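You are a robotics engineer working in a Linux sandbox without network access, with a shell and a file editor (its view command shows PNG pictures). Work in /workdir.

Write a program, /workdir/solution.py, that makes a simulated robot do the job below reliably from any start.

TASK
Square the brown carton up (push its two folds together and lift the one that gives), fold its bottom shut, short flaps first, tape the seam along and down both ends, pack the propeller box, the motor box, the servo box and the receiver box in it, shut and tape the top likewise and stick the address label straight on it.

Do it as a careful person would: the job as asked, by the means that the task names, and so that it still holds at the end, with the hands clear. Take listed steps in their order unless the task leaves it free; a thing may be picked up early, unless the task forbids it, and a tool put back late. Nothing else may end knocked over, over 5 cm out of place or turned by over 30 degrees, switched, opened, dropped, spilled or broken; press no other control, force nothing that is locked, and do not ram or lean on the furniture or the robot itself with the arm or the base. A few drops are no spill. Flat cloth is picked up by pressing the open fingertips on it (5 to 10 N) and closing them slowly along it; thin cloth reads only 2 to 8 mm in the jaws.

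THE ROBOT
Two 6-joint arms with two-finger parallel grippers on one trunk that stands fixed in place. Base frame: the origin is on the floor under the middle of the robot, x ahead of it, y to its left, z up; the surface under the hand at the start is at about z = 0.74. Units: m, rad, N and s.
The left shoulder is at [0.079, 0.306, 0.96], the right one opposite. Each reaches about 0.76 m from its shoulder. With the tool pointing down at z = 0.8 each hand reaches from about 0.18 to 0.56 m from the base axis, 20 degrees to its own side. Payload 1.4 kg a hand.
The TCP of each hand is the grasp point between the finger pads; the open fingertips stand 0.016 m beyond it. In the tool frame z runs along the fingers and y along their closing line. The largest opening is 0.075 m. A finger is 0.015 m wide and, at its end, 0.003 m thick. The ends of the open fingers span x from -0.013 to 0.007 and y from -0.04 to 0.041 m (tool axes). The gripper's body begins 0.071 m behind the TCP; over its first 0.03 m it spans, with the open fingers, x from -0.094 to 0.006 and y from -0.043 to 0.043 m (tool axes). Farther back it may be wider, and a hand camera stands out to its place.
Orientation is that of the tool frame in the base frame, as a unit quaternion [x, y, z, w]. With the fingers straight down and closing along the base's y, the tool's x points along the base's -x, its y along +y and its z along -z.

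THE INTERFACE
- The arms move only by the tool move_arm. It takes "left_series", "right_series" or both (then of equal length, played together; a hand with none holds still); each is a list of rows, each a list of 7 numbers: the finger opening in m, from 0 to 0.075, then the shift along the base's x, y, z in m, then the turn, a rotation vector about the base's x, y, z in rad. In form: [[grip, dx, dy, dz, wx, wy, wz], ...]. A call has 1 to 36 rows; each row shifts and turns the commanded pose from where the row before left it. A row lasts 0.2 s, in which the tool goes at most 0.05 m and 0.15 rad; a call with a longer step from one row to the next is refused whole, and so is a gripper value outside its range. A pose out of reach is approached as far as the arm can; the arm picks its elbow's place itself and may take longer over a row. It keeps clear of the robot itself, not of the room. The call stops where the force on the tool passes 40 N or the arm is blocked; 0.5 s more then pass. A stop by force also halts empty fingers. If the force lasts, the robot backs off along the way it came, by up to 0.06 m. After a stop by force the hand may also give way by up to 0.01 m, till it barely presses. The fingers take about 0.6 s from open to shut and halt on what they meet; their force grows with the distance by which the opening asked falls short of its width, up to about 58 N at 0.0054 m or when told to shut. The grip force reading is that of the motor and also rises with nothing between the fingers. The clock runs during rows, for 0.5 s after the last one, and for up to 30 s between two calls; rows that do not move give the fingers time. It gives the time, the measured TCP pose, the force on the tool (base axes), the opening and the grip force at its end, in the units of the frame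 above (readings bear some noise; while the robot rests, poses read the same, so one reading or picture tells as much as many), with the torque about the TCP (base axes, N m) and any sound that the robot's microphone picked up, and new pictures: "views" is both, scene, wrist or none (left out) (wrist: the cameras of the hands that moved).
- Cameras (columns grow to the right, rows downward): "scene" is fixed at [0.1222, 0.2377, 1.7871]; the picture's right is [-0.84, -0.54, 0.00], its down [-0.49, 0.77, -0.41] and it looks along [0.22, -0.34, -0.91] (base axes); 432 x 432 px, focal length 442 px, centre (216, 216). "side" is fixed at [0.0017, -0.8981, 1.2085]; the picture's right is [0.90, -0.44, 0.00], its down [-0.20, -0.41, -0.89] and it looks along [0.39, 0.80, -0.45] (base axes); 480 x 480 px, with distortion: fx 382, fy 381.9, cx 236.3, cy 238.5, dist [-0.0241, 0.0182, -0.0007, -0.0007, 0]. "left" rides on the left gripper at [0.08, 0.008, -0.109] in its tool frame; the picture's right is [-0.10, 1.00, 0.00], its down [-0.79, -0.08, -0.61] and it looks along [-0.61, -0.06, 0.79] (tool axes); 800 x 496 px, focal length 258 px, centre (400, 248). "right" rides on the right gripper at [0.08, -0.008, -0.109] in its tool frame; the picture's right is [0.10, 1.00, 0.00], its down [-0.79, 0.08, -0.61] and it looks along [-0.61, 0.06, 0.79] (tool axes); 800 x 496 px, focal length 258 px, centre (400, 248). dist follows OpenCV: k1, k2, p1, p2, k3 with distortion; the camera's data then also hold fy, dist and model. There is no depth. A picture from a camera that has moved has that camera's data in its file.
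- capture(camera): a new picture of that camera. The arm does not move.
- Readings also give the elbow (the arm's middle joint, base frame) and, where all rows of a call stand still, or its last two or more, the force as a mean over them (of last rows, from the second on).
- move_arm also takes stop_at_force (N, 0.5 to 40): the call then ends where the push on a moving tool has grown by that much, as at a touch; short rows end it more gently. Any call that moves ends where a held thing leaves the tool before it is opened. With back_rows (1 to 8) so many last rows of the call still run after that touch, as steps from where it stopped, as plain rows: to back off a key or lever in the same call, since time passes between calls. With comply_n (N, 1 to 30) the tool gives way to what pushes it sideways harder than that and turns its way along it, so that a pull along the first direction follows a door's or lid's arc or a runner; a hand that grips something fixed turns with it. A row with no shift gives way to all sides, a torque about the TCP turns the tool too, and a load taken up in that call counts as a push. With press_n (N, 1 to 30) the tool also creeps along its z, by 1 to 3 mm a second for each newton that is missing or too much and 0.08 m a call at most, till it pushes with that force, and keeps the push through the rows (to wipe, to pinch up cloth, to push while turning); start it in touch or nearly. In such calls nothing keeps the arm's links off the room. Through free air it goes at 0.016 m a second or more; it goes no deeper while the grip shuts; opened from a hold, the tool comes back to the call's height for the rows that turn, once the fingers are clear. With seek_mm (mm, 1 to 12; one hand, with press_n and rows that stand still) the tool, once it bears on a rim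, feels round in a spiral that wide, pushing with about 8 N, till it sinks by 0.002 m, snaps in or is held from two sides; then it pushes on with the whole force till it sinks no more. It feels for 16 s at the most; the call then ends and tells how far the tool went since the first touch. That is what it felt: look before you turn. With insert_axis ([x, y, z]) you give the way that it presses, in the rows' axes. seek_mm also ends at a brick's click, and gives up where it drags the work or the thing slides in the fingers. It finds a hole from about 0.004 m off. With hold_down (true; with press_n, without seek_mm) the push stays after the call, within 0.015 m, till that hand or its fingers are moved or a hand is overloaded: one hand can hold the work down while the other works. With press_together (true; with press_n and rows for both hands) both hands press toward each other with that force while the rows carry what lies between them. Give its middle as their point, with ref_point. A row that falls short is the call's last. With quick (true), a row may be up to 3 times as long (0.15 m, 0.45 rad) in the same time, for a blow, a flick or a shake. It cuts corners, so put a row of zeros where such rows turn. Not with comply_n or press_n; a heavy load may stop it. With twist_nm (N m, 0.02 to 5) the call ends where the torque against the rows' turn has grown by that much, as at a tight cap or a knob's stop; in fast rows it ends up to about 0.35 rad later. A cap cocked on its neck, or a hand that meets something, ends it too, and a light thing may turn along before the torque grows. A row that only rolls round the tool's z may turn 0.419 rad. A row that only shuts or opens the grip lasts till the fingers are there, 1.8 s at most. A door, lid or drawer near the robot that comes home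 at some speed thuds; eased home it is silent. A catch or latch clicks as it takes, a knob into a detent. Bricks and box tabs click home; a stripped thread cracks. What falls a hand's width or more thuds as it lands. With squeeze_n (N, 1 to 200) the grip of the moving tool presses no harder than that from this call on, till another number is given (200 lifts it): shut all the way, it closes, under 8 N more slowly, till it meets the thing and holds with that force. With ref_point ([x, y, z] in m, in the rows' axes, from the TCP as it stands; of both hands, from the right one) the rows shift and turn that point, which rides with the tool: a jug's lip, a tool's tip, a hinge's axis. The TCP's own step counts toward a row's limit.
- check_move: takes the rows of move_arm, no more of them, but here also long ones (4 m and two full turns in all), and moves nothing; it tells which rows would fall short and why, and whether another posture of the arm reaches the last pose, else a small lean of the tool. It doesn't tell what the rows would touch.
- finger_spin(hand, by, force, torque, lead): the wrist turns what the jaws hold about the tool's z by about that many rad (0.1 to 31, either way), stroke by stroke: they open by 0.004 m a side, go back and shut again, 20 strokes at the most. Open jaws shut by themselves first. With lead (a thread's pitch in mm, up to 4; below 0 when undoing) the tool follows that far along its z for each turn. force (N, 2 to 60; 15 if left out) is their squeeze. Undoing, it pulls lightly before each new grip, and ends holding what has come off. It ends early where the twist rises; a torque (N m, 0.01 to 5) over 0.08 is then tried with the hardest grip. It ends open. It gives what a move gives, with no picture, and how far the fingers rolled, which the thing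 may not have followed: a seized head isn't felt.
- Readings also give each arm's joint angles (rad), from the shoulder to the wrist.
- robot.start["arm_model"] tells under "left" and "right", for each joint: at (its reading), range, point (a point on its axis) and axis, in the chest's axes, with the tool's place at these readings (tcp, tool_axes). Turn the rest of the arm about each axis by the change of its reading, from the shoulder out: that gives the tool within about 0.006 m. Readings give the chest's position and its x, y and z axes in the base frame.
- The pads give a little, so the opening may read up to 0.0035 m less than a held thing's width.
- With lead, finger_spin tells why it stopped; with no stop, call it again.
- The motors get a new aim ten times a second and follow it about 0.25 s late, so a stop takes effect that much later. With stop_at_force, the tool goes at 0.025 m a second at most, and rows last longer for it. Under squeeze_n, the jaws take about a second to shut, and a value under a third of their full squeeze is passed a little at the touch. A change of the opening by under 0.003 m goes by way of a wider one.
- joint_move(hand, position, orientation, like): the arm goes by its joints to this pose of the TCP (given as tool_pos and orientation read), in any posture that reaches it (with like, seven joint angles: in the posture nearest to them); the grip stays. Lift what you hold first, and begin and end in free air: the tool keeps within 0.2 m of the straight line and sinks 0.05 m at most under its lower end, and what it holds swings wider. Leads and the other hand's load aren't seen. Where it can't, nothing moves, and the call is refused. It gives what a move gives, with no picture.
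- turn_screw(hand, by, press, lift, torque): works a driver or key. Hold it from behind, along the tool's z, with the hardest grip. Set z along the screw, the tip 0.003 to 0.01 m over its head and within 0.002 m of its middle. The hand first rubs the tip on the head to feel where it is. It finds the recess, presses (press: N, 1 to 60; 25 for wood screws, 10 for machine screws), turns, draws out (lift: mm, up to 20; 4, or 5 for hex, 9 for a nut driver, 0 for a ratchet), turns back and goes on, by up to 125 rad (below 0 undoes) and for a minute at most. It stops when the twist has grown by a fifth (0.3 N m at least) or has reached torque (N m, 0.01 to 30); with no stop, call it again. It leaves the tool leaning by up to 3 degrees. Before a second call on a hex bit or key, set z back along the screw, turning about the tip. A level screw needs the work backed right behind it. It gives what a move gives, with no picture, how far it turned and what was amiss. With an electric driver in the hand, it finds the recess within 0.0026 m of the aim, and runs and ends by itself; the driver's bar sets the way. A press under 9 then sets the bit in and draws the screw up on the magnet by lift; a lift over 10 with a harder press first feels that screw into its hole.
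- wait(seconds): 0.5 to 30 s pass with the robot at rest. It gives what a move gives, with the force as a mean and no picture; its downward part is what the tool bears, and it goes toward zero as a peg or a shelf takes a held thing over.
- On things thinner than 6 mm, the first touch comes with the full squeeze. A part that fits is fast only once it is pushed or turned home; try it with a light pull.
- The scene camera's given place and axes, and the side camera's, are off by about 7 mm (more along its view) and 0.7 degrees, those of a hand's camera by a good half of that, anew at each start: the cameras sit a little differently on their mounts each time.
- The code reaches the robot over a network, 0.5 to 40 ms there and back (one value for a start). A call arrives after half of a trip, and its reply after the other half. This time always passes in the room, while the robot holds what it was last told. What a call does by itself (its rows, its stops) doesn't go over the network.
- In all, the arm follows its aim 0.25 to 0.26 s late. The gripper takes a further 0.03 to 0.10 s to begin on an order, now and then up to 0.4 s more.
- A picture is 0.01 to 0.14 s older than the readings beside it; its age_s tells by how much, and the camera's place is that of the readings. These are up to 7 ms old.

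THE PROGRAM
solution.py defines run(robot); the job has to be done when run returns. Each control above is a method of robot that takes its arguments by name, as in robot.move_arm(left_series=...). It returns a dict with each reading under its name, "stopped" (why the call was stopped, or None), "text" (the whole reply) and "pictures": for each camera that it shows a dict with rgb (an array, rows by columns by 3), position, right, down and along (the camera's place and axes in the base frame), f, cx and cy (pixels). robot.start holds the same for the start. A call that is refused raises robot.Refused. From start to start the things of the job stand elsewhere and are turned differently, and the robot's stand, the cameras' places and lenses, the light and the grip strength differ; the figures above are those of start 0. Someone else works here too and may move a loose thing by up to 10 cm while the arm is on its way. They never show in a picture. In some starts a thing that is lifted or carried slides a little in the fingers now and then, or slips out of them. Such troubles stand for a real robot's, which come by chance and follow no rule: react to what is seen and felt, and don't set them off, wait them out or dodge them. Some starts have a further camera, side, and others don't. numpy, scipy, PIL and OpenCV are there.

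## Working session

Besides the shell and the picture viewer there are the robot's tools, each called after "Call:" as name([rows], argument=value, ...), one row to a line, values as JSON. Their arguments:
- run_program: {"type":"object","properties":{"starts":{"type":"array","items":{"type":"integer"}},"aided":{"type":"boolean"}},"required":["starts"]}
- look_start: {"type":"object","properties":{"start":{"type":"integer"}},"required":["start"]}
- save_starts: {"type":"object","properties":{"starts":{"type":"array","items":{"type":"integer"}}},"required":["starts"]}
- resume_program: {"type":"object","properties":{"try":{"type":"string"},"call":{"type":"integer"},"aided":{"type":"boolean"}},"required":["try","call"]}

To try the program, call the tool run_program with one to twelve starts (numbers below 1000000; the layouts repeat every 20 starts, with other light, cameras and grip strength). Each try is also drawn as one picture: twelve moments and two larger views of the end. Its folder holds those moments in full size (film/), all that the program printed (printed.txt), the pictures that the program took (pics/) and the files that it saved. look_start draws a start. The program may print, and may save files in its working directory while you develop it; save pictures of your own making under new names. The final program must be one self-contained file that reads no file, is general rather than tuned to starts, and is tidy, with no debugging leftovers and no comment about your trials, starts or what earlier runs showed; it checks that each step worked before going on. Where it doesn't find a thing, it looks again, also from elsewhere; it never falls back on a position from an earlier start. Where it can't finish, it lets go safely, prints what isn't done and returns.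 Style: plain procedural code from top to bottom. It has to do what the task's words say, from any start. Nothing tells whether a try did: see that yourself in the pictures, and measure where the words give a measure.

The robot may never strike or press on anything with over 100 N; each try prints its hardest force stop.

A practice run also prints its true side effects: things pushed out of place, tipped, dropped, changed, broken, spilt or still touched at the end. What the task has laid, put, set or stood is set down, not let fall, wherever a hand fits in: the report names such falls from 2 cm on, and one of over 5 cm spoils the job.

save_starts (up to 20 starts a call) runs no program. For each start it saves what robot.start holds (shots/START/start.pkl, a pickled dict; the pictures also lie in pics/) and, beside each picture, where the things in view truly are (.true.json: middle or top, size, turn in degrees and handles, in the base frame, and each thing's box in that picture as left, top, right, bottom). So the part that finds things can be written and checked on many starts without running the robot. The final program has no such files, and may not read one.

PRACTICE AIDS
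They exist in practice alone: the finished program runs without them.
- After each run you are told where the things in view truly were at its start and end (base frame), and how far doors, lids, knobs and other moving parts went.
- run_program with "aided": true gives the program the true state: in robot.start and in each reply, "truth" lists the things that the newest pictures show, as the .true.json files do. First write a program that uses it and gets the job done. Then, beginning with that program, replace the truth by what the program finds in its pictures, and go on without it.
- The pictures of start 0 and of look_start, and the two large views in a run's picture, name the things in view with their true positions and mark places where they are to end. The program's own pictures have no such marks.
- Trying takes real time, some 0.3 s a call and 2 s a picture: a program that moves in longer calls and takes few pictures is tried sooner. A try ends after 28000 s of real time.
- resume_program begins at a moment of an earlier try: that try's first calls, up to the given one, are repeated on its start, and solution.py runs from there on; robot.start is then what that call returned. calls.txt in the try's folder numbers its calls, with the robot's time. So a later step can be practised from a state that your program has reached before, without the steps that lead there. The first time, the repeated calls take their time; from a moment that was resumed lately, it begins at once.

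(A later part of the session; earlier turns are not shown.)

```bash
cd /workdir/dev; cat core.py cam.py body.py
```

```text
import numpy as np
import cv2
from scipy.spatial.transform import Rotation
from scipy.spatial import ConvexHull

TABLE = 0.74
OPEN = 0.075
HANDS = ("left", "right")
X, Y, Z = np.eye(3)
DEGREE = np.pi / 180
S = {}
DBG = [lambda *a: 0]


def unit(v):
    v = np.asarray(v, float)
    return v / np.linalg.norm(v)


def turn(vec):
    return cv2.Rodrigues(np.asarray(vec, float))[0]


def rot(axis, degrees):
    return turn(unit(axis) * np.radians(degrees))


def rotvec(R):
    return Rotation.from_matrix(R).as_rotvec()


def pose(p, R=np.eye(3)):
    T = np.eye(4)
    T[:3, :3] = R
    T[:3, 3] = p
    return T


def inv(T):
    return pose(-T[:3, :3].T @ T[:3, 3], T[:3, :3].T)


def apply(T, points):
    return np.asarray(points, float) @ T[:3, :3].T + T[:3, 3]


def shifted(T, d):
    return pose(T[:3, 3] + d, T[:3, :3])


def frame(x, y, yaw, z=TABLE):
    return pose([x, y, z], turn(yaw * Z))


def place_of(T):
    return np.array([T[0, 3], T[1, 3], np.arctan2(-T[0, 1], T[1, 1])])


def aim(z, x):
    """Tool axes with the fingers along z and the camera side toward x."""
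    z = unit(z)
    y = unit(np.cross(z, x))
    return np.column_stack([np.cross(y, z), y, z])


def blend(A, B, s):
    return pose(A[:3, 3] + s * (B[:3, 3] - A[:3, 3]), turn(s * rotvec(B[:3, :3] @ A[:3, :3].T)) @ A[:3, :3])


def apart(A, B):
    return np.linalg.norm(B[:3, 3] - A[:3, 3]), np.linalg.norm(rotvec(B[:3, :3] @ A[:3, :3].T))


BASE = {"left": np.array([0.06, 0.3, 0.96]), "right": np.array([0.06, -0.3, 0.96])}
WRIST = np.array([-0.0445, 0.0, -0.1665])
UPPER, FORE, KINK, NECK = 0.264, 0.2523, 0.2403, 0.074
LIMITS = np.array([[-2.5, 2.5], [-1.536, 2.059], [0.035, 3.054], [-1.536, 1.536], [-1.536, 1.536], [-2.059, 2.059]])


def joints(hand, T):
    """Joint angles for a tool pose, and how far (rad) they stay from their ends; below 0 it is out of reach."""
    w = apply(T, WRIST) - BASE[hand]
    yaw = np.arctan2(w[1], w[0])
    R = turn(-yaw * Z) @ T[:3, :3]
    side = np.arcsin(np.clip(R[1, 2], -1, 1))
    pitch = np.arctan2(R[0, 2], R[2, 2])
    if pitch < -0.5:
        pitch += 2 * np.pi
    local = (turn(pitch * Y) @ turn(-side * X)).T @ R
    roll = np.arctan2(local[1, 0], local[0, 0])
    r = np.hypot(w[0], w[1]) - 0.02 - NECK * np.sin(pitch)
    h = w[2] - NECK * np.cos(pitch)
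    c = (r * r + h * h - UPPER ** 2 - FORE ** 2) / (2 * UPPER * FORE)
    bend = np.arccos(np.clip(c, -1, 1))
    shoulder = np.arctan2(r, h) - np.arctan2(FORE * np.sin(bend), UPPER + FORE * np.cos(bend))
    q = np.array([yaw, shoulder, bend + KINK, pitch - shoulder - bend - KINK, side, roll])
    room = min((q - LIMITS[:, 0]).min(), (LIMITS[:, 1] - q).min(), (0.97 - c) * 2)
    return q, room


def links(hand, q):
    """Shoulder, elbow, the two wrist points and the tool pose for these joint angles."""
    Rz = turn(q[0] * Z)
    shoulder = BASE[hand] + Rz @ (0.02 * X)
    elbow = shoulder + Rz @ turn(q[1] * Y) @ (UPPER * Z)
    first = elbow + Rz @ turn((q[1] + q[2] - KINK) * Y) @ (FORE * Z)
    R = Rz @ turn((q[1] + q[2] + q[3]) * Y)
    second = first + R @ (NECK * Z)
    R = R @ turn(-q[4] * X) @ turn(q[5] * Z)
    return shoulder, elbow, first, second, pose(second - R @ WRIST, R)


def jacobian(hand, q):
    """How the TCP's place and turn change with each joint."""
    T = links(hand, q)[-1]
    near = [links(hand, q + 1e-5 * e)[-1] for e in np.eye(6)]
    return np.column_stack([np.r_[N[:3, 3] - T[:3, 3], rotvec(N[:3, :3] @ T[:3, :3].T)] / 1e-5 for N in near])
from core import *


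def view_of(picture):
    """A picture with its camera's pose as a matrix."""
    R = np.column_stack([picture["right"], picture["down"], picture["along"]])
    u, _, vt = np.linalg.svd(R)
    return dict(rgb=picture["rgb"], smooth=cv2.GaussianBlur(picture["rgb"].astype(np.float32), (0, 0), 0.6), T=pose(picture["position"], u @ vt),
                f=picture["f"], fy=picture.get("fy", picture["f"]), c=np.array([picture["cx"], picture["cy"]]) - 0.5, dist=picture.get("dist"))


def project(view, points, T=None):
    T = view["T"] if T is None else T
    p = (np.asarray(points, float) - T[:3, 3]) @ T[:3, :3]
    n = p[..., :2] / np.maximum(p[..., 2:], 0.005)
    if view["dist"] is not None:
        r2 = np.minimum((n ** 2).sum(-1, keepdims=True), 2)
        n = n * (1 + view["dist"][0] * r2 + view["dist"][1] * r2 * r2)
    return n * [view["f"], view["fy"]] + view["c"]


def on_plane(view, pixels, height):
    n = (np.asarray(pixels, float) - view["c"]) / [view["f"], view["fy"]]
    rays = np.concatenate([n, np.ones(n.shape[:-1] + (1,))], -1) @ view["T"][:3, :3].T
    return view["T"][:3, 3] + rays * ((height - view["T"][2, 3]) / np.minimum(rays[..., 2:], -1e-3))


def sample(image, pixels):
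    p = np.asarray(pixels, np.float32)
    flat = p.reshape(-1, p.shape[-2], 2) if p.ndim > 2 else p[None]
    out = cv2.remap(image, flat[..., 0], flat[..., 1], cv2.INTER_LINEAR, borderMode=cv2.BORDER_REPLICATE)
    return out.reshape(p.shape[:-1] + image.shape[2:])
from cam import *


def cuboid(lo, hi):
    return np.array([[x, y, z] for x in (lo[0], hi[0]) for y in (lo[1], hi[1]) for z in (lo[2], hi[2])], float)


def barrel(a, b, radius, n=8):
    R = aim(np.subtract(b, a), [0.31, 0.52, 0.79])
    ring = radius * np.array([np.cos(t) * R[:, 0] + np.sin(t) * R[:, 1] for t in np.arange(n) * 2 * np.pi / n])
    return np.vstack([ring + a, ring + b])


def hand_parts(hand, opening):
    """Convex pieces of a hand, as corner points in the tool frame."""
    parts = []
    for s in (-1, 1):
        g = opening / 2
        parts.append(np.array([[x, s * (g + y), z] for x, y, z in (
            (0.006, 0, 0.016), (-0.011, 0, 0.016), (0.006, 0.003, 0.016), (-0.011, 0.003, 0.016), (0.006, 0.008, -0.008),
            (0.006, 0, -0.06), (0.006, 0.022, -0.06), (-0.05, 0, -0.045), (-0.05, 0.022, -0.06), (-0.05, 0, -0.06))]))
        parts.append(cuboid((-0.094, s * (g - 0.015), -0.067), (0.006, s * (g + 0.022), -0.056)))
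    parts.append(cuboid((-0.078, -0.043, -0.093), (-0.011, 0.043, -0.064)))
    parts.append(barrel((-0.0445, 0, -0.09), (-0.0445, 0, -0.2), 0.031))
    y = 0.008 if hand == "left" else -0.008
    parts.append(barrel((0.083, y, -0.112), (0.1, y, -0.134), 0.018))
    parts.append(barrel((0.09, y, -0.125), (-0.02, 0, -0.14), 0.006, 4))
    return parts


def arm_parts(hand, T, opening):
    """Convex pieces of a whole arm in the base frame, for this tool pose."""
    q = joints(hand, T)[0]
    shoulder, elbow, first, second, _ = links(hand, q)
    across = turn(q[0] * Z) @ Y
    out = -np.cross(across, unit(second - first))
    bent = elbow + 0.06 * np.cross(unit(first - elbow), across)
    return [apply(T, p) for p in hand_parts(hand, opening)] + [
        barrel(second + 0.03 * out, second + 0.078 * out, 0.033), barrel(first, second + 0.04 * out - 0.03 * unit(second - first), 0.03),
        barrel(first - 0.035 * across, first + 0.035 * across, 0.035), barrel(first, bent, 0.038),
        barrel(elbow, bent, 0.05), barrel(shoulder, elbow, 0.042)]


def paint(view, parts, grow=0, T=None):
    """The picture's mask of these convex pieces."""
    T = view["T"] if T is None else T
    mask = np.zeros(view["rgb"].shape[:2], np.uint8)
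    for part in parts:
        part = part[(part - T[:3, 3]) @ T[:3, 2] > 0.015]
        if len(part) > 2:
            cv2.fillConvexPoly(mask, cv2.convexHull(np.clip(project(view, part, T), -4000, 4000).round().astype(np.int32)), 1)
    return cv2.dilate(mask, cv2.getStructuringElement(cv2.MORPH_ELLIPSE, (2 * grow + 1,) * 2)) if grow else mask
```

```bash
cd /workdir/dev; cat motion.py plan.py
```

```text
from cam import *

NO_LOAD = np.zeros((0, 4))
TIP = np.array([-0.0025, 0, 0.016])


class Trouble(Exception):
    """A step did not work."""


def require(condition, complaint):
    if not condition:
        raise Trouble(complaint)


def as_read(hand, reading=None):
    r = reading or S["reading"]
    return pose(r[hand + "_tool_pos"], Rotation.from_quat(r[hand + "_orientation"]).as_matrix())


def truly(hand, T, error):
    """Where the tool is when it reads T. error holds six joint offsets and a shift."""
    return shifted(links(hand, joints(hand, T)[0] + error[:6])[-1], error[6:])


def to_read(hand, T):
    error = S["error"][hand]
    return links(hand, joints(hand, shifted(T, -error[6:]))[0] - error[:6])[-1]


def measured(hand):
    return truly(hand, as_read(hand), S["error"][hand])


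def force(hand):
    return np.array(S["reading"][hand + "_force"])


def gap(hand):
    return S["reading"][hand + "_finger_gap"]


def aimed(hand):
    return truly(hand, S["sent"][hand], S["error"][hand])


def begin(robot):
    S.update(robot=robot, reading=robot.start, error={h: np.zeros(9) for h in HANDS}, grey={}, world={}, things={}, held={}, guesses=[], heard="")
    S["load"] = {h: NO_LOAD for h in HANDS}
    S["sent"] = {h: as_read(h) for h in HANDS}
    S["grip"] = {h: min(OPEN, gap(h)) for h in HANDS}
    S["mount"] = {h: inv(as_read(h)) @ view_of(robot.start["pictures"][h])["T"] for h in HANDS}
    S["mount"].update({c: view_of(p)["T"] for c, p in robot.start["pictures"].items() if c not in HANDS})


def line(A, B, speed=0.2, spin=0.62):
    """The poses, one a row, that lead from A to B."""
    d, a = apart(A, B)
    n = max(1, int(np.ceil(max(d / (0.2 * speed), a / (0.2 * spin)) - 1e-6)))
    return [blend(A, B, (i + 1) / n) for i in range(n)]


def route(hand, stops, speed=0.2, spin=0.62):
    rows, last = [], aimed(hand)
    for T in stops:
        rows += line(last, T, speed, spin)
        last = T
    return rows


def play(paths, grips=None, **options):
    """Play one pose a row for each hand in paths."""
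    n = max(len(p) for p in paths.values())
    paths = {h: list(p) + [p[-1]] * (n - len(p)) for h, p in paths.items()}
    grips = {h: np.broadcast_to((grips or {}).get(h, S["grip"][h]), n) for h in paths}
    for h, path in paths.items():
        require(min(joints(h, T)[1] for T in path) > -0.08, f"the {h} hand cannot reach that far")
    for i in range(0, n, 36):
        series = {}
        for h, path in paths.items():
            rows, last = [], S["sent"][h]
            for T, g in zip(path[i:i + 36], grips[h][i:]):
                T = to_read(h, T)
                d, a = apart(last, T)
                T = blend(last, T, min(1, 0.0499 / (d + 1e-9), 0.1499 / (a + 1e-9)))
                rows.append([float(v) for v in (g, *(T[:3, 3] - last[:3, 3]), *rotvec(T[:3, :3] @ last[:3, :3].T))])
                last = T
            series[h + "_series"] = rows
            S["sent"][h], S["grip"][h] = last, rows[-1][0]
        S["reading"] = r = S["robot"].move_arm(**series, **options)
        S["heard"] += str(r.get("heard"))
        if r["stopped"] or "short by" in r["text"]:
            for h in paths:
                S["sent"][h] = as_read(h)
            raise Trouble(r["stopped"] or "an arm fell short")


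def go(hand, *stops, grip=None, speed=0.2, spin=0.62, **options):
    play({hand: route(hand, stops, speed, spin)}, None if grip is None else {hand: grip}, **options)


def go_both(left, right, grips=None, speed=0.2, spin=0.62, **options):
    """Take both hands through their lists of poses, in step."""
    paths, last = {h: [] for h in HANDS}, {h: aimed(h) for h in HANDS}
    for pair in zip(left, right):
        n = max(len(line(last[h], T, speed, spin)) for h, T in zip(HANDS, pair))
        for h, T in zip(HANDS, pair):
            paths[h] += [blend(last[h], T, (i + 1) / n) for i in range(n)]
            last[h] = T
    play(paths, grips, **options)


def pause(seconds):
    S["reading"] = S["robot"].wait(seconds=seconds)


def settle(goals, within=0.002, tries=3):
    """Correct what the soft joints leave short of these poses. Gives each hand's lead, the shift that its aim needs."""
    for k in range(tries):
        paths = {}
        for h, T in goals.items():
            now, A = measured(h), aimed(h)
            d, a = apart(now, T)
            if a > 0.035 and k == 0:
                paths[h] = line(A, pose(A[:3, 3] + T[:3, 3] - now[:3, 3], T[:3, :3] @ now[:3, :3].T @ A[:3, :3]))
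            elif d > within:
                paths[h] = line(A, shifted(A, 0.85 * (T[:3, 3] - now[:3, 3])))
        if paths:
            play(paths)
    return {h: aimed(h)[:3, 3] - T[:3, 3] for h, T in goals.items()}


def tip(point, R):
    """The tool pose that has the fingertips' middle at this point."""
    return pose(point - R @ TIP, R)


def fingertip(T):
    return apply(T, TIP)


STIFF = np.array([250, 250, 200, 12, 14, 9])


def bearing(hand, T, push, point=TIP):
    """The aim that makes the soft arm stand at T while that point of the tool pushes with this force."""
    q = joints(hand, T)[0]
    return links(hand, q + jacobian(hand, q).T @ np.r_[push, np.cross(T[:3, :3] @ point, push)] / STIFF)[-1]
from body import *
from motion import *

BEAM = cuboid((-0.07, -0.44, 0.79), (0.158, 0.44, 0.862))
POST = cuboid((-0.08, -0.03, 0.86), (-0.015, 0.03, 1.7))
MARGIN = 0.025
FINGER = np.array([[-0.0025, 0.002, 0.009, 0.008], [-0.005, 0.004, -0.005, 0.011], [-0.003, 0.006, -0.022, 0.011], [-0.022, 0.006, -0.024, 0.012],
                   *[[x, 0.01, -0.043, 0.012] for x in (-0.004, -0.022, -0.04)], *[[x, 0.008, -0.062, 0.014] for x in np.linspace(-0.085, -0.004, 5)]])
PALM = np.array([*[[x, y, -0.08, 0.021] for x in (-0.06, -0.03) for y in (-0.025, 0, 0.025)], *[[-0.0445, 0, z, 0.033] for z in (-0.11, -0.14, -0.17)],
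                 [0.092, 0, -0.123, 0.027], *[[x, 0, -0.13, 0.012] for x in (0.005, 0.03, 0.055)]])
GIRTH = np.r_[0.033, 0.035, 0.035, [0.042] * 8]


def block(T, lo, hi):
    """A box to keep clear of, given by two corners in the frame T."""
    return inv(T @ pose(np.add(lo, hi) / 2)), np.abs(np.subtract(hi, lo)) / 2


def balls(hand, q, opening):
    """Middles and radii of spheres that cover the arm, the hand and what it holds."""
    shoulder, elbow, first, second, T = links(hand, q)
    finger = FINGER + [0, opening / 2, 0, 0]
    own = np.vstack([finger, finger * [1, -1, 1, 1], PALM, S["load"][hand]])
    out = np.cross(unit(second - first), [-np.sin(q[0]), np.cos(q[0]), 0])
    arm = [second, second + 0.06 * out, (first + second) / 2, *np.linspace(first, elbow, 6), *np.linspace(elbow, shoulder, 4)[1:3]]
    return np.vstack([apply(T, own[:, :3]), arm]), np.r_[own[:, 3], GIRTH]


def corners_of(blocks):
    return [apply(inv(T), cuboid(-half, half)) for T, half in blocks]


def clearance(blocks):
    """A function that tells how far points stay from these blocks."""
    frames, halves = np.array([b[0][:3] for b in blocks]), np.array([b[1] for b in blocks])

    def distance(points):
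        d = np.abs((points @ frames[:, :, :3].reshape(-1, 3).T).reshape(len(points), -1, 3) + frames[:, :, 3]) - halves
        return (np.linalg.norm(np.maximum(d, 0), axis=2) + np.minimum(d.max(2), 0)).min(1)

    return distance


def world_without(*names):
    return [b for name, blocks in S["world"].items() if name not in names for b in blocks]


def gauge(hand, ignore=(), also=()):
    """A function that tells how far the arm's spheres stay from the things known, the other arm and its own upper arm."""
    other, from_things = HANDS[hand == "left"], clearance([*world_without(*ignore), *also])
    centres, sizes = balls(other, joints(other, aimed(other))[0], gap(other))

    def distance(points, radii):
        d = from_things(points)
        if other not in ignore:
            d = np.minimum(d, (np.linalg.norm(points[:, None] - centres, axis=2) - sizes).min(1))
        upper = np.vstack([points[-3:], BASE[hand], BASE[hand] - 0.06 * Z])
        d[:-10] = np.minimum(d[:-10], np.linalg.norm(points[:-10, None] - upper, axis=2).min(1) - 0.072)
        return d - radii

    return distance


def way(hand, q0, q1, opening):
    """Joint angles that lead from q0 to q1 clear of everything, or None."""
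    distance = gauge(hand)
    ends = [(p, distance(p, r)) for p, r in (balls(hand, q, opening) for q in (q0, q1))]
    lever = np.array([0.5, 0.5, 0.45, 0.25, 0.2, 0.12]) + 0.2 * bool(len(S["load"][hand]))

    def free(a, b):
        s, length = 0, np.linalg.norm((b - a) * lever) + 1e-9
        while True:
            p, r = balls(hand, a + s * (b - a), opening)
            need = np.min([d - 0.002 + 0.15 * np.linalg.norm(p - at, axis=1) for at, d in ends], 0)
            spare = (distance(p, r) - np.minimum(need, MARGIN)).min()
            if spare < 0 or s == 1:
                return spare >= 0
            s = min(1, s + (0.01 + spare) / length)

    if ends[1][1].min() < -0.03:
        return None
    if free(q0, q1):
        return [q0, q1]
    chance, trees, found = np.random.default_rng(0), [[[q0]], [[q1]]], []
    for i in range(1500):
        mine, others = trees[i % 2], trees[1 - i % 2]
        q = mine[chance.integers(len(mine))][-1] + chance.normal(0, chance.uniform(0.01, 0.1), 6) / lever
        q = np.clip(q, LIMITS[:, 0] + [0, 0, 0.5, 0, 0, 0] + 0.03, LIMITS[:, 1] - 0.03)
        a, b = (min(tree, key=lambda path: np.linalg.norm((path[-1] - q) * lever)) for tree in (mine, others))
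        if free(a[-1], q):
            mine.append(a + [q])
            if free(q, b[-1]):
                found.append((a + [q] + b[::-1])[::1 - 2 * (i % 2)])
        if len(found) > 3 or (found and i > 400):
            break
    if not found:
        return None
    path = min(found, key=lambda p: np.linalg.norm(np.diff(p, axis=0) * lever, axis=1).sum())
    for _ in range(2):
        path, short = [a + s * (b - a) for a, b in zip(path, path[1:]) for s in (0, 0.5)] + path[-1:], []
        while len(path) > 1:
            short.append(path[0])
            path = path[next((k for k in range(len(path) - 1, 1, -1) if free(path[0], path[k])), 1):]
        path = (short + path)[::-1]
    return path


def sweep(hand, q0, q1, pace=1):
    """The rows that take the arm from one set of joint angles to another."""
    fine = [links(hand, q0 + s * (q1 - q0))[-1] for s in np.linspace(0, 1, 13)]
    n = int(np.ceil(12 * max(max(d / 0.046, a / 0.14) for d, a in map(apart, fine, fine[1:])) / pace)) or 1
    return [links(hand, q0 + s * (q1 - q0))[-1] for s in np.arange(1, n + 1) / n]


def travel(hand, T, grip=None):
    """Take the hand through free air to this pose."""
    q, room = joints(hand, T)
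    path = way(hand, joints(hand, aimed(hand))[0], q, max(gap(hand), grip or 0)) if room > -0.05 else None
    require(path, f"the {hand} hand finds no free way")
    rows = [row for a, b in zip(path, path[1:]) for row in sweep(hand, a, b, 0.7 if len(S["load"][hand]) else 1)]
    play({hand: rows}, None if grip is None else {hand: grip})


def hover(hand, T, grip=None):
    """Travel to this pose and settle there. Gives the hand's lead."""
    travel(hand, T, grip)
    return settle({hand: T})[hand]


def parking(hand):
    return pose([0.27, 0.42 if hand == "left" else -0.5, 0.98], aim([0.15, 0, -1], -X))


def park(*hands):
    for hand in hands:
        if max(apart(aimed(hand), parking(hand))) > 0.03:
            travel(hand, parking(hand))


def furnish():
    """Note the table and the robot's stand."""
    S["world"] = {"table": [block(np.eye(4), (-1, -2, 0.5), (2, 2, TABLE))], "stand": [block(np.eye(4), part[0], part[-1]) for part in (BEAM, POST)]}


def axes(azimuth, lean, roll=0):
    """Tool axes with the fingers leaning from straight down toward this azimuth. With no roll the camera is behind them."""
    return rot(Z, azimuth) @ rot(Y, -lean) @ aim(-Z, -X) @ rot(Z, roll)
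```

```bash
cd /workdir/dev; cat fit.py survey.py
```

```text
from body import *

LONG, WIDE, HIGH, BOARD, FLAP = 0.24, 0.17, 0.101, 0.0035, 0.085
CELL = 0.005
# Each colour's hue and its leeway in degrees, its least saturation, and the mix of red, green and blue that sets it off.
COLOURS = {"red": (6, 22, 0.35, (1, -1, 0)), "yellow": (80, 12, 0.6, (0, 1, -1)), "green": (140, 22, 0.2, (-1.5, 1.5, 0)),
           "blue": (238, 20, 0.2, (-1.5, 0, 1.5))}


def ramp(x, a, b):
    return np.clip((x - a) / (b - a), 0, 1).astype(np.float32)


def table_grey(view):
    """The table's colour in this picture."""
    spots = np.array([[x, y, TABLE] for x in np.arange(0.22, 0.62, 0.01) for y in np.arange(-0.5, 0.2, 0.01)])
    px = project(view, spots[(spots - view["T"][:3, 3]) @ view["T"][:3, 2] > 0.03])
    c = sample(view["smooth"], px[((px > 0) & (px < np.array(view["rgb"].shape[1::-1]) - 1)).all(1)]) + 1
    c = c[(c[:, 1] > 0.8 * np.median(c[:, 1])) & (np.abs(np.log(c[:, 0] * c[:, 2] / c[:, 1] ** 2)) < 0.2) & (np.log(c[:, 0] / c[:, 2]) > -0.1)]
    warm = np.log(c[:, 0] / c[:, 2])
    return np.median(c[warm < np.percentile(warm, 10) + 0.15], 0)


def tint(view, colour):
    """Two layers: how far each pixel differs from the table toward this colour, and how like the colour it is."""
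    if colour not in view:
        lin = (view["smooth"] / view["grey"]).astype(np.float32)
        u, w = np.moveaxis(-np.diff(np.log(lin + 0.03)), -1, 0)
        strength, light = np.hypot(u, w), lin[..., 1]
        if colour == "brown":
            level = lin[..., 0] - lin[..., 2]
            like = ramp(u, 0.08, 0.16) * ramp(w, 0.08, 0.18) * ramp(w - u, -0.25, -0.1) * ramp(w - 2 * u, 0.45, 0.25) * ramp(level, 0.06, 0.11)
        elif colour == "redness":
            level, like = u, (u + 3) / 4
        elif colour == "white":
            level, like = light - 0.6, ramp(light, 1.05, 1.3) * ramp(strength, 0.2, 0.12)
        elif colour == "table":
            level, like = light, ramp(light, 0.55, 0.7) * ramp(light, 1.4, 1.25) * ramp(strength, 0.11, 0.07)
        else:
            hue, leeway, least, mix = COLOURS[colour]
            level = lin @ np.float32(mix)
            like = ramp(np.abs((np.degrees(np.arctan2(w, u)) - hue + 180) % 360 - 180), 1.5 * leeway, leeway) * ramp(strength, 0.8 * least, 1.2 * least)
        view[colour] = np.dstack([level, like])
    return view[colour]


def rim_samples(view, T, faces, hidden, step=7):
    """Points on the outline of these quadrilaterals as seen from T: face, corner, and part of the way to the next."""
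    scale = 3
    px = project(view, faces, T)
    front = (((faces - T[:3, 3]) @ T[:3, 2]) > 0.01).all(1)
    h, w = hidden.shape
    cover = np.zeros((h * scale, w * scale), np.uint8)
    for face, quad, whole in zip(faces, px, front):
        if not whole:
            fine = np.linspace(face, np.roll(face, -1, 0), 30).reshape(-1, 3)
            quad = project(view, fine[(fine - T[:3, 3]) @ T[:3, 2] > 0.01], T)
        if len(quad) > 2:
            cv2.fillConvexPoly(cover, cv2.convexHull(((quad + 0.5) * scale).astype(np.int32)), 1)
    picks = []
    for i, face in enumerate(faces):
        for k in range(4):
            n = int(np.clip(np.linalg.norm(px[i, k] - px[i, (k + 1) % 4]) / step, 2, 60))
            picks += [(i, k, t) for t in (np.arange(n) + 0.5) / n]
    picks = np.array(picks)
    i, k = picks[:, 0].astype(int), picks[:, 1].astype(int)
    P = rim_points(faces, picks)
    p = project(view, P, T)
    along = project(view, P + 1e-3 * (faces[i, (k + 1) % 4] - faces[i, k]), T) - p
    normal = along[:, ::-1] * [1, -1] / (np.linalg.norm(along, axis=1, keepdims=True) + 1e-12)
    inward = project(view, P + 1e-2 * (faces[i].mean(1) - P), T) - p
    normal *= np.where((normal * inward).sum(1) > 0, -1, 1)[:, None]
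    ok = ((P - T[:3, 3]) @ T[:3, 2] > 0.02) & ((p > 3) & (p < [w - 4, h - 4])).all(1)
    ok &= sample(cover, (p + 1.5 * normal + 0.5) * scale) == 0
    ok &= sample(cover, (p - 2 * normal + 0.5) * scale) == 1
    ok &= sample(hidden, p) == 0
    return picks[ok], p[ok], normal[ok]


def rim_points(faces, picks):
    i, k, t = picks[:, 0].astype(int), picks[:, 1].astype(int), picks[:, 2:]
    return faces[i, k] * (1 - t) + faces[i, (k + 1) % 4] * t


def find_rim(image, hidden, p, normal, reach):
    """Where, along each normal, the thing ends. image holds a colour contrast and how like the thing each pixel is."""
    d = np.arange(-reach - 3, reach + 3.01, 0.5)
    px = p[:, None] + d[:, None] * normal[:, None]
    level, like = np.moveaxis(sample(image, px), -1, 0)
    blind = (sample(hidden, px) > 0) | ((px < 1) | (px > np.array(hidden.shape[::-1]) - 2)).any(-1)
    n = len(d) - 12
    inside = sum(level[:, j:j + n] for j in (1, 2, 3, 4)) / 4
    outside = sum(level[:, j:j + n] for j in (8, 9, 10, 11)) / 4
    score = (inside - outside) / (np.abs(inside) + 0.1) * like[:, 2:2 + n] * ~(blind[:, :n] | blind[:, 12:])
    best = (score * np.exp(-0.5 * (d[6:-6] / reach) ** 2)).argmax(1)
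    rows = np.arange(len(p))[:, None]
    near = best[:, None] + np.arange(2, 11)
    slope = np.maximum(level[rows, near - 1] - level[rows, near + 1], 0) ** 2 + 1e-9
    return (slope * d[near]).sum(1) / slope.sum(1), ramp(score[rows[:, 0], best], 0.2, 0.45)


def fit_outline(scene, x, spread, views, reaches, colour):
    """Fit x so that the faces of scene(x) = (faces, camera poses) have the outline that the views show.

    Returns x, its covariance, and for each view the rim points expected and those found where expected."""
    start, x, spread = np.array(x, float), np.array(x, float), np.array(spread, float)
    for reach in reaches:
        faces, cameras = scene(x)
        found = []
        for view, T in zip(views, cameras):
            picks, p, normal = rim_samples(view, T, faces, view["hidden"])
            shift, weight = find_rim(tint(view, colour), view["hidden"], p, normal, reach) if len(p) else (np.zeros(0),) * 2
            found.append((picks, p + shift[:, None] * normal, normal, weight))

        def misses(x):
            faces, cameras = scene(x)
            return [((project(v, rim_points(faces, f[0]), T) - f[1]) * f[2]).sum(1) for v, T, f in zip(views, cameras, found)]

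        weight = np.concatenate([f[3] for f in found])
        now = np.concatenate(misses(x))
        J = np.column_stack([(np.concatenate(misses(x + 1e-3 * e)) - now) / 1e-3 for e in np.diag(spread)])
        step = np.zeros(len(x))
        for scale in (reach / 2, reach / 3, reach / 4, reach / 4):
            w = weight / (1 + ((now + J @ step) / scale) ** 2) ** 2 / max(1, reach / 4) ** 2
            H = J.T @ (w[:, None] * J) + np.eye(len(x))
            step = -np.linalg.solve(H, J.T @ (w * now) + (x - start) / spread)
        x = x + step * spread
    tally = np.array([(len(m), ((np.abs(m) < 1.5) & (f[3] > 0.3)).sum()) for m, f in zip(misses(x), found)])
    return x, np.linalg.inv(H) * np.outer(spread, spread), tally


def table_map(view, colour, cells):
    """How like this colour the picture is at these places, from -1 to 1, and 0 where it does not show them."""
    px = project(view, cells)
    known = ((cells - view["T"][:3, 3]) @ view["T"][:3, 2] > 0.03) & ((px > 1) & (px < np.array(view["rgb"].shape[1::-1]) - 2)).all(-1)
    return (2 * sample(tint(view, colour)[..., 1], px) - 1) * (known & (sample(view["hidden"], px) == 0))


def level_grid(middle, span, height):
    x, y = np.meshgrid(*[c + np.arange(-span, span, CELL) for c in middle[:2]], indexing="ij")
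    return np.dstack([x, y, np.full(x.shape, height)])


def match(views, colour, faces, near, span, yaws):
    """The place (x, y, yaw), within span of near, where the outline of these faces best covers the colour, and how well."""
    size = np.linalg.norm(faces[..., :2], axis=-1).max()
    half, band = int(size / CELL) + 14, min(0.025, 0.4 * size) / CELL
    cells = level_grid(near, span + half * CELL, TABLE + faces[..., 2].max())
    votes = [table_map(view, colour, cells) for view in views]
    allowed = (np.linalg.norm(cells[..., :2] - near[:2], axis=-1) < span) & (np.abs(cells[..., :2] - (0.42, -0.1)) < (0.36, 0.68)).all(-1)
    best = (-np.inf,)
    for yaw in yaws:
        points, score, shown = apply(frame(*near[:2], yaw), faces), 0, 0
        for view, vote in zip(views, votes):
            eye, cover = view["T"][:3, 3], np.zeros((2 * half + 1,) * 2, np.uint8)
            shadow = eye + (points - eye) * (cells[0, 0, 2] - eye[2]) / (points[..., 2:] - eye[2])
            for quad in (shadow[..., 1::-1] - near[1::-1]) / CELL + half:
                cv2.fillConvexPoly(cover, cv2.convexHull((16 * quad).astype(np.int32)), 1, shift=4)
            inside, outside = (cv2.distanceTransform(m, cv2.DIST_L2, 3) for m in (cover, 1 - cover))
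            kernel, ring = np.where(inside > band, 0.3, cover), (outside > 0) & (outside <= band)
            kernel = (kernel / kernel.sum() - ring / ring.sum()).astype(np.float32) / 2
            score = score + cv2.filter2D(vote, -1, kernel, borderType=cv2.BORDER_CONSTANT)
            shown = shown + cv2.filter2D(np.abs(vote), -1, np.abs(kernel), borderType=cv2.BORDER_CONSTANT)
        score = np.where(allowed, score / np.maximum(shown, 1) ** 0.5, -1)
        k = np.unravel_index(score.argmax(), score.shape)
        if score[k] > best[0]:
            best = (score[k], np.array([*cells[k][:2], yaw]))
    return best[::-1]


def fit_shape(views, colour, shape, x, spread):
    """Fit x so that the faces shape(x) have the outline that the views show, each camera being a little off.

    Returns x, the share of the outline in view that is found there, and how far x may be off."""
    n = len(x)
    slack = [[0.002] * 3 + [0.005] * 3 if view["camera"] in HANDS else [0.001] * 3 + [0.0005] * 3 for view in views]

    def scene(y):
        return shape(y[:n]), [view["T"] @ nudge(d) for view, d in zip(views, y[n:].reshape(-1, 6))]

    y, C, tally = fit_outline(scene, np.r_[x, np.zeros(6 * len(views))], np.r_[spread, np.ravel(slack)], views, (12, 8, 6, 4, 3, 2, 2), colour)
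    return y[:n], tally[:, 1].sum() / (tally[:, 0].sum() + 2), np.sqrt(np.diag(C))[:n]


def nudge(x):
    return pose(x[:3], turn(x[3:6]))
from fit import *
from plan import *

TIPS = np.array([[0.005, -0.039, 0.015], [0.005, 0.039, 0.015]])


def look(camera, hide_loads=True):
    """A new picture with its corrected camera pose and a mask of the robot."""
    return seen(camera, S["robot"].capture(camera=camera)["pictures"][camera], hide_loads)


def seen(camera, picture, hide_loads=True):
    view = view_of(picture)
    view["camera"] = camera
    view["T"] = measured(camera) @ S["mount"][camera] if camera in HANDS else S["mount"][camera]
    view["grey"] = S["grey"][camera] if camera in S["grey"] else table_grey(view)
    others = [p for h in HANDS if h != camera for p in arm_parts(h, measured(h), gap(h))]
    loads = [apply(measured(h), cuboid(b[:3] - b[3], b[:3] + b[3])) for h in HANDS for b in S["load"][h]]
    view["hidden"] = paint(view, others + loads * hide_loads + [BEAM, POST], 16 if camera in HANDS else 5)
    if camera in HANDS:
        view["read"] = as_read(camera)
        view["hidden"] |= paint(view, [apply(measured(camera), p) for p in hand_parts(camera, gap(camera))[:6]], 14)
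    return view


def flat_faces():
    """The upper layer of the flat carton. Its middle is the origin, y points to the left fold, x to the top flaps."""
    left, slot = (LONG + WIDE) / 2 + 0.0016, (LONG - WIDE) / 2

    def quad(y0, y1, x0, x1):
        return [[x, y, np.interp(y, [slot, left], [0.0135, 0.007])] for x, y in ((x0, y0), (x0, y1), (x1, y1), (x1, y0))]

    faces = [quad(slot, left, -0.047, 0.047), quad(-left, slot, -HIGH / 2, HIGH / 2)]
    for s in (-1, 1):
        faces += [quad(slot + 0.0033, left - 0.0037, s * 0.047, s * 0.1358), quad(0.0037 - left, slot - 0.0033, s * HIGH / 2, s * 0.1358)]
    return np.array(faces)


def find_flat(view):
    place = match([view], "brown", flat_faces(), np.array([0.4, -0.1, 0]), 0.4, np.radians(np.arange(-45, 46, 3)))[0]
    return fit_outline(lambda x: (apply(frame(*x), flat_faces()), [view["T"]]), place, [0.02, 0.02, 0.1], [view], (6, 4, 3, 2), "brown")[0]


def viewpoints(hand, K, count):
    """Poses, as unlike as may be, from which the hand's camera sees the flat carton at K."""
    chance, distance, pool = np.random.default_rng(0), gauge(hand), []
    for _ in range(2500):
        d = chance.uniform([-0.25, -0.33, 0.19], [0.15, 0.33, 0.42])
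        R = aim(-d, Y) @ rot(Z, chance.uniform(0, 360)) @ rot(X, chance.uniform(-30, 0)) @ rot(Y, chance.uniform(-25, 25))
        q, room = joints(hand, pose(K[:3, 3] + d, R) @ inv(S["mount"][hand]))
        if np.linalg.norm(d) < 0.45 and room > 0.12 and distance(*balls(hand, q, OPEN)).min() > MARGIN:
            pool.append(q)
    pool, home, chosen = np.array(pool), joints(hand, parking(hand))[0], []
    for _ in range(count):
        spread = np.min([np.linalg.norm((pool - q) * [2, 2, 2, 1, 1.3, 0.5], axis=1) for q in chosen or [home]], 0)
        chosen.append(pool[spread.argmax() if chosen else spread.argmin()])
    order = [home]
    while chosen:
        order.append(chosen.pop(np.argmin([np.abs(q - order[-1]).max() for q in chosen])))
    return [links(hand, q)[-1] for q in order[1:]]


def sight(view, place):
    """The camera's pose relative to the flat carton, with its covariance, or None if the outline does not fit."""
    faces = flat_faces()
    T = inv(frame(*match([view], "brown", faces, place, 0.13, place[2] + np.radians(np.arange(-15, 16, 3)))[0])) @ view["T"]
    wide = view["camera"] in HANDS
    x, C, tally = fit_outline(lambda x: (faces, [T @ nudge(x)]), np.zeros(6), [0.03] * 3 + [0.1 if wide else 0.03] * 3, [view],
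                              (24, 18, 12, 8, 5, 3, 3, 2) if wide else (4, 3, 2, 2), "brown")
    if tally[0, 1] > max(30, 0.6 * tally[0, 0]):
        return view["camera"], view.get("read"), T @ nudge(x), C


def fingertips(hand, views):
    """Where the corners of the open fingertips show in the hand's camera, or None."""
    red = np.percentile([v["rgb"][..., 0] for v in views], 75, axis=0).astype(np.float32)
    tips = []
    for u, v in project(views[0], TIPS, S["mount"][hand]):
        x0, y0 = int(u) - 28, int(v) - 32
        patch = cv2.resize(red[y0:y0 + 64, x0:x0 + 56], None, fx=4, fy=4, interpolation=cv2.INTER_CUBIC)
        dark, light = np.percentile(patch[-40:], 15), np.median(patch[:40])
        if light < 1.8 * dark:
            return None
        labels = cv2.connectedComponents((patch < 0.45 * dark + 0.55 * light).astype(np.uint8))[1]
        ys, xs = np.nonzero(labels == np.bincount(labels[-1][labels[-1] > 0]).argmax())
        if ys.min() < 8:
            return None
        tips.append([x0 + (xs[ys < ys.min() + 8].mean() + 0.5) / 4 - 0.5, y0 + ys.min() / 4 - 0.5])
    return views[0], np.array(tips)


def calibrate(sightings, tips, place, mounts):
    """Fit the arms' errors, the cameras' mounts and the carton's place to the sightings."""
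    cameras = (*HANDS, "scene")
    spread = np.r_[[0.1, 0.1, 0.3], [0.015, 0.015, 0.02, 0.045, 0.03, 0.05, 0.005, 0.005, 0.005] * 2,
                   ([0.004] * 3 + [0.007] * 3) * 2, [0.008] * 3 + [0.012] * 3]
    slack = np.diag([0.0012] * 3 + [0.005] * 3) ** 2
    whiten = [np.linalg.inv(np.linalg.cholesky(C + slack * (c in HANDS))) for c, _, _, C in sightings]
    middle = {h: pose([0.33, BASE[h][1] / 2, 0.87], aim(-Z, -X)) for h in HANDS}

    def split(y):
        x = y * spread
        error = {h: np.r_[e[:6], e[6:] + (middle[h] - truly(h, middle[h], e))[:3, 3] + e[6:]] for h, e in zip(HANDS, x[3:21].reshape(2, 9))}
        return place + x[:3], error, {c: mounts[c] @ nudge(n) for c, n in zip(cameras, x[21:].reshape(3, 6))}

    def misses(y):
        at, error, mount = split(y)
        out = []
        for (c, read, T, _), W in zip(sightings, whiten):
            D = inv(frame(*at) @ T) @ (truly(c, read, error[c]) @ mount[c] if c in HANDS else mount[c])
            out.append(W @ np.r_[D[:3, 3], rotvec(D[:3, :3])])
        out += [(project(t[0], TIPS, mount[h]) - t[1]).ravel() / 1.2 for h, t in tips.items() if t]
        return np.concatenate(out + [y])

    y = np.zeros(len(spread))
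    for step in range(4):
        r = misses(y)
        if step < 2:
            J = np.column_stack([(misses(y + 1e-3 * e) - r) / 1e-3 for e in np.eye(len(y))])
        misfit = np.sqrt((r[:6 * len(sightings)].reshape(-1, 6) ** 2).mean(1))
        weight = np.ones(len(r))
        weight[:6 * len(sightings)] = np.repeat(1 / np.sqrt(1 + (step > 0) * (misfit / 2) ** 4), 6)
        y -= np.linalg.lstsq(J * weight[:, None], r * weight, rcond=None)[0]
    at, S["error"], mount = split(y)
    S["mount"].update(mount)
    return at, misfit


def table_edges(views, place):
    """The lines that bound the grey table round the flat carton, as rows (nx, ny, offset)."""
    cells = level_grid(place, 0.6, TABLE)
    grey = (sum(table_map(view, "table", cells) for view in views) > 0.3) & (cells[..., 0] < 0.72)
    own = (np.abs(apply(inv(frame(*place)), cells)[..., :2]) < (0.145, 0.215)).all(-1)
    labels = cv2.connectedComponents(cv2.morphologyEx((grey | own).astype(np.uint8), cv2.MORPH_OPEN, np.ones((5, 5))))[1]
    return ConvexHull(cells[labels == np.median(labels[own])][:, :2]).equations


def find_leaflet(views, place):
    """Note where the leaflet leans behind the carton. If it is not made out, the room where it may stand stays barred."""
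    def sheet(length):
        return np.array([[[0, -0.211, 0], [0, 0.211, 0], [0, 0.211, length], [0, -0.211, length]]]) @ rot(Y, 30).T + 0.003 * Z

    near = place_of(frame(*place) @ pose(0.28 * X))
    near = match(views, "white", sheet(0.05), near, 0.14, near[2] + np.radians(np.arange(-30, 31, 3)))[0]
    at, share, doubt = fit_shape(views, "white", lambda x: apply(frame(*x), sheet(0.301)), near, [0.03, 0.03, 0.1])
    DBG[0]("leaflet", place_of(inv(frame(*place)) @ frame(*near)), place_of(inv(frame(*place)) @ frame(*at)), np.degrees(at[2]), share)
    if share > 0.55:
        S["world"]["leaflet"] = [block(frame(*at) @ pose(0 * X, rot(Y, 30)), (-0.005, -0.215, 0), (0.2, 0.215, 0.305))]


def survey():
    """Look at the flat carton from many sides to learn how the arms and cameras truly stand. Gives the carton's place."""
    mounts = dict(S["mount"])
    go_both([parking("left")], [parking("right")], {h: OPEN for h in HANDS})
    scene = look("scene")
    S["grey"]["scene"] = scene["grey"]
    guess = place = find_flat(scene)
    sightings, tips, views = [s for s in [sight(scene, place)] if s], {}, [scene]
    S["world"]["unseen"] = [block(np.eye(4), (0, -2, TABLE), (2, 2, TABLE + 0.085))]
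    S["world"]["leaflet"] = [block(frame(*place) @ pose(0.22 * X, rot(Y, 20)), (0, -0.35, 0), (0.3, 0.35, 0.36))]
    for hand in HANDS:
        own = []
        for T in viewpoints(hand, frame(*place), 8):
            travel(hand, T)
            own.append(look(hand))
            found = sight(own[-1], place)
            if found:
                sightings.append(found)
                place = calibrate(sightings, tips, guess, mounts)[0]
        S["grey"][hand] = np.median([v["grey"] for v in own], 0)
        tips[hand] = fingertips(hand, own)
        views += own
        park(hand)
    place, misfit = calibrate(sightings, tips, guess, mounts)
    good = [s[0] for s, m in zip(sightings, misfit) if m < 3]
    moved = np.linalg.norm((find_flat(dict(look("scene"), T=scene["T"])) - guess) * (1, 1, 0.2))
    DBG[0]("survey", place, misfit, moved)
    if min(good.count(hand) for hand in HANDS) < 4 or moved > 0.006:
        S["error"], S["mount"] = {h: np.zeros(9) for h in HANDS}, mounts
        raise Trouble("the pictures of the flat carton do not agree")
    for view in views:
        c = view["camera"]
        view["T"] = truly(c, view["read"], S["error"][c]) @ S["mount"][c] if c in HANDS else S["mount"][c]
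    S["edges"] = table_edges(views, place)
    find_leaflet(views, place)
    return place
```

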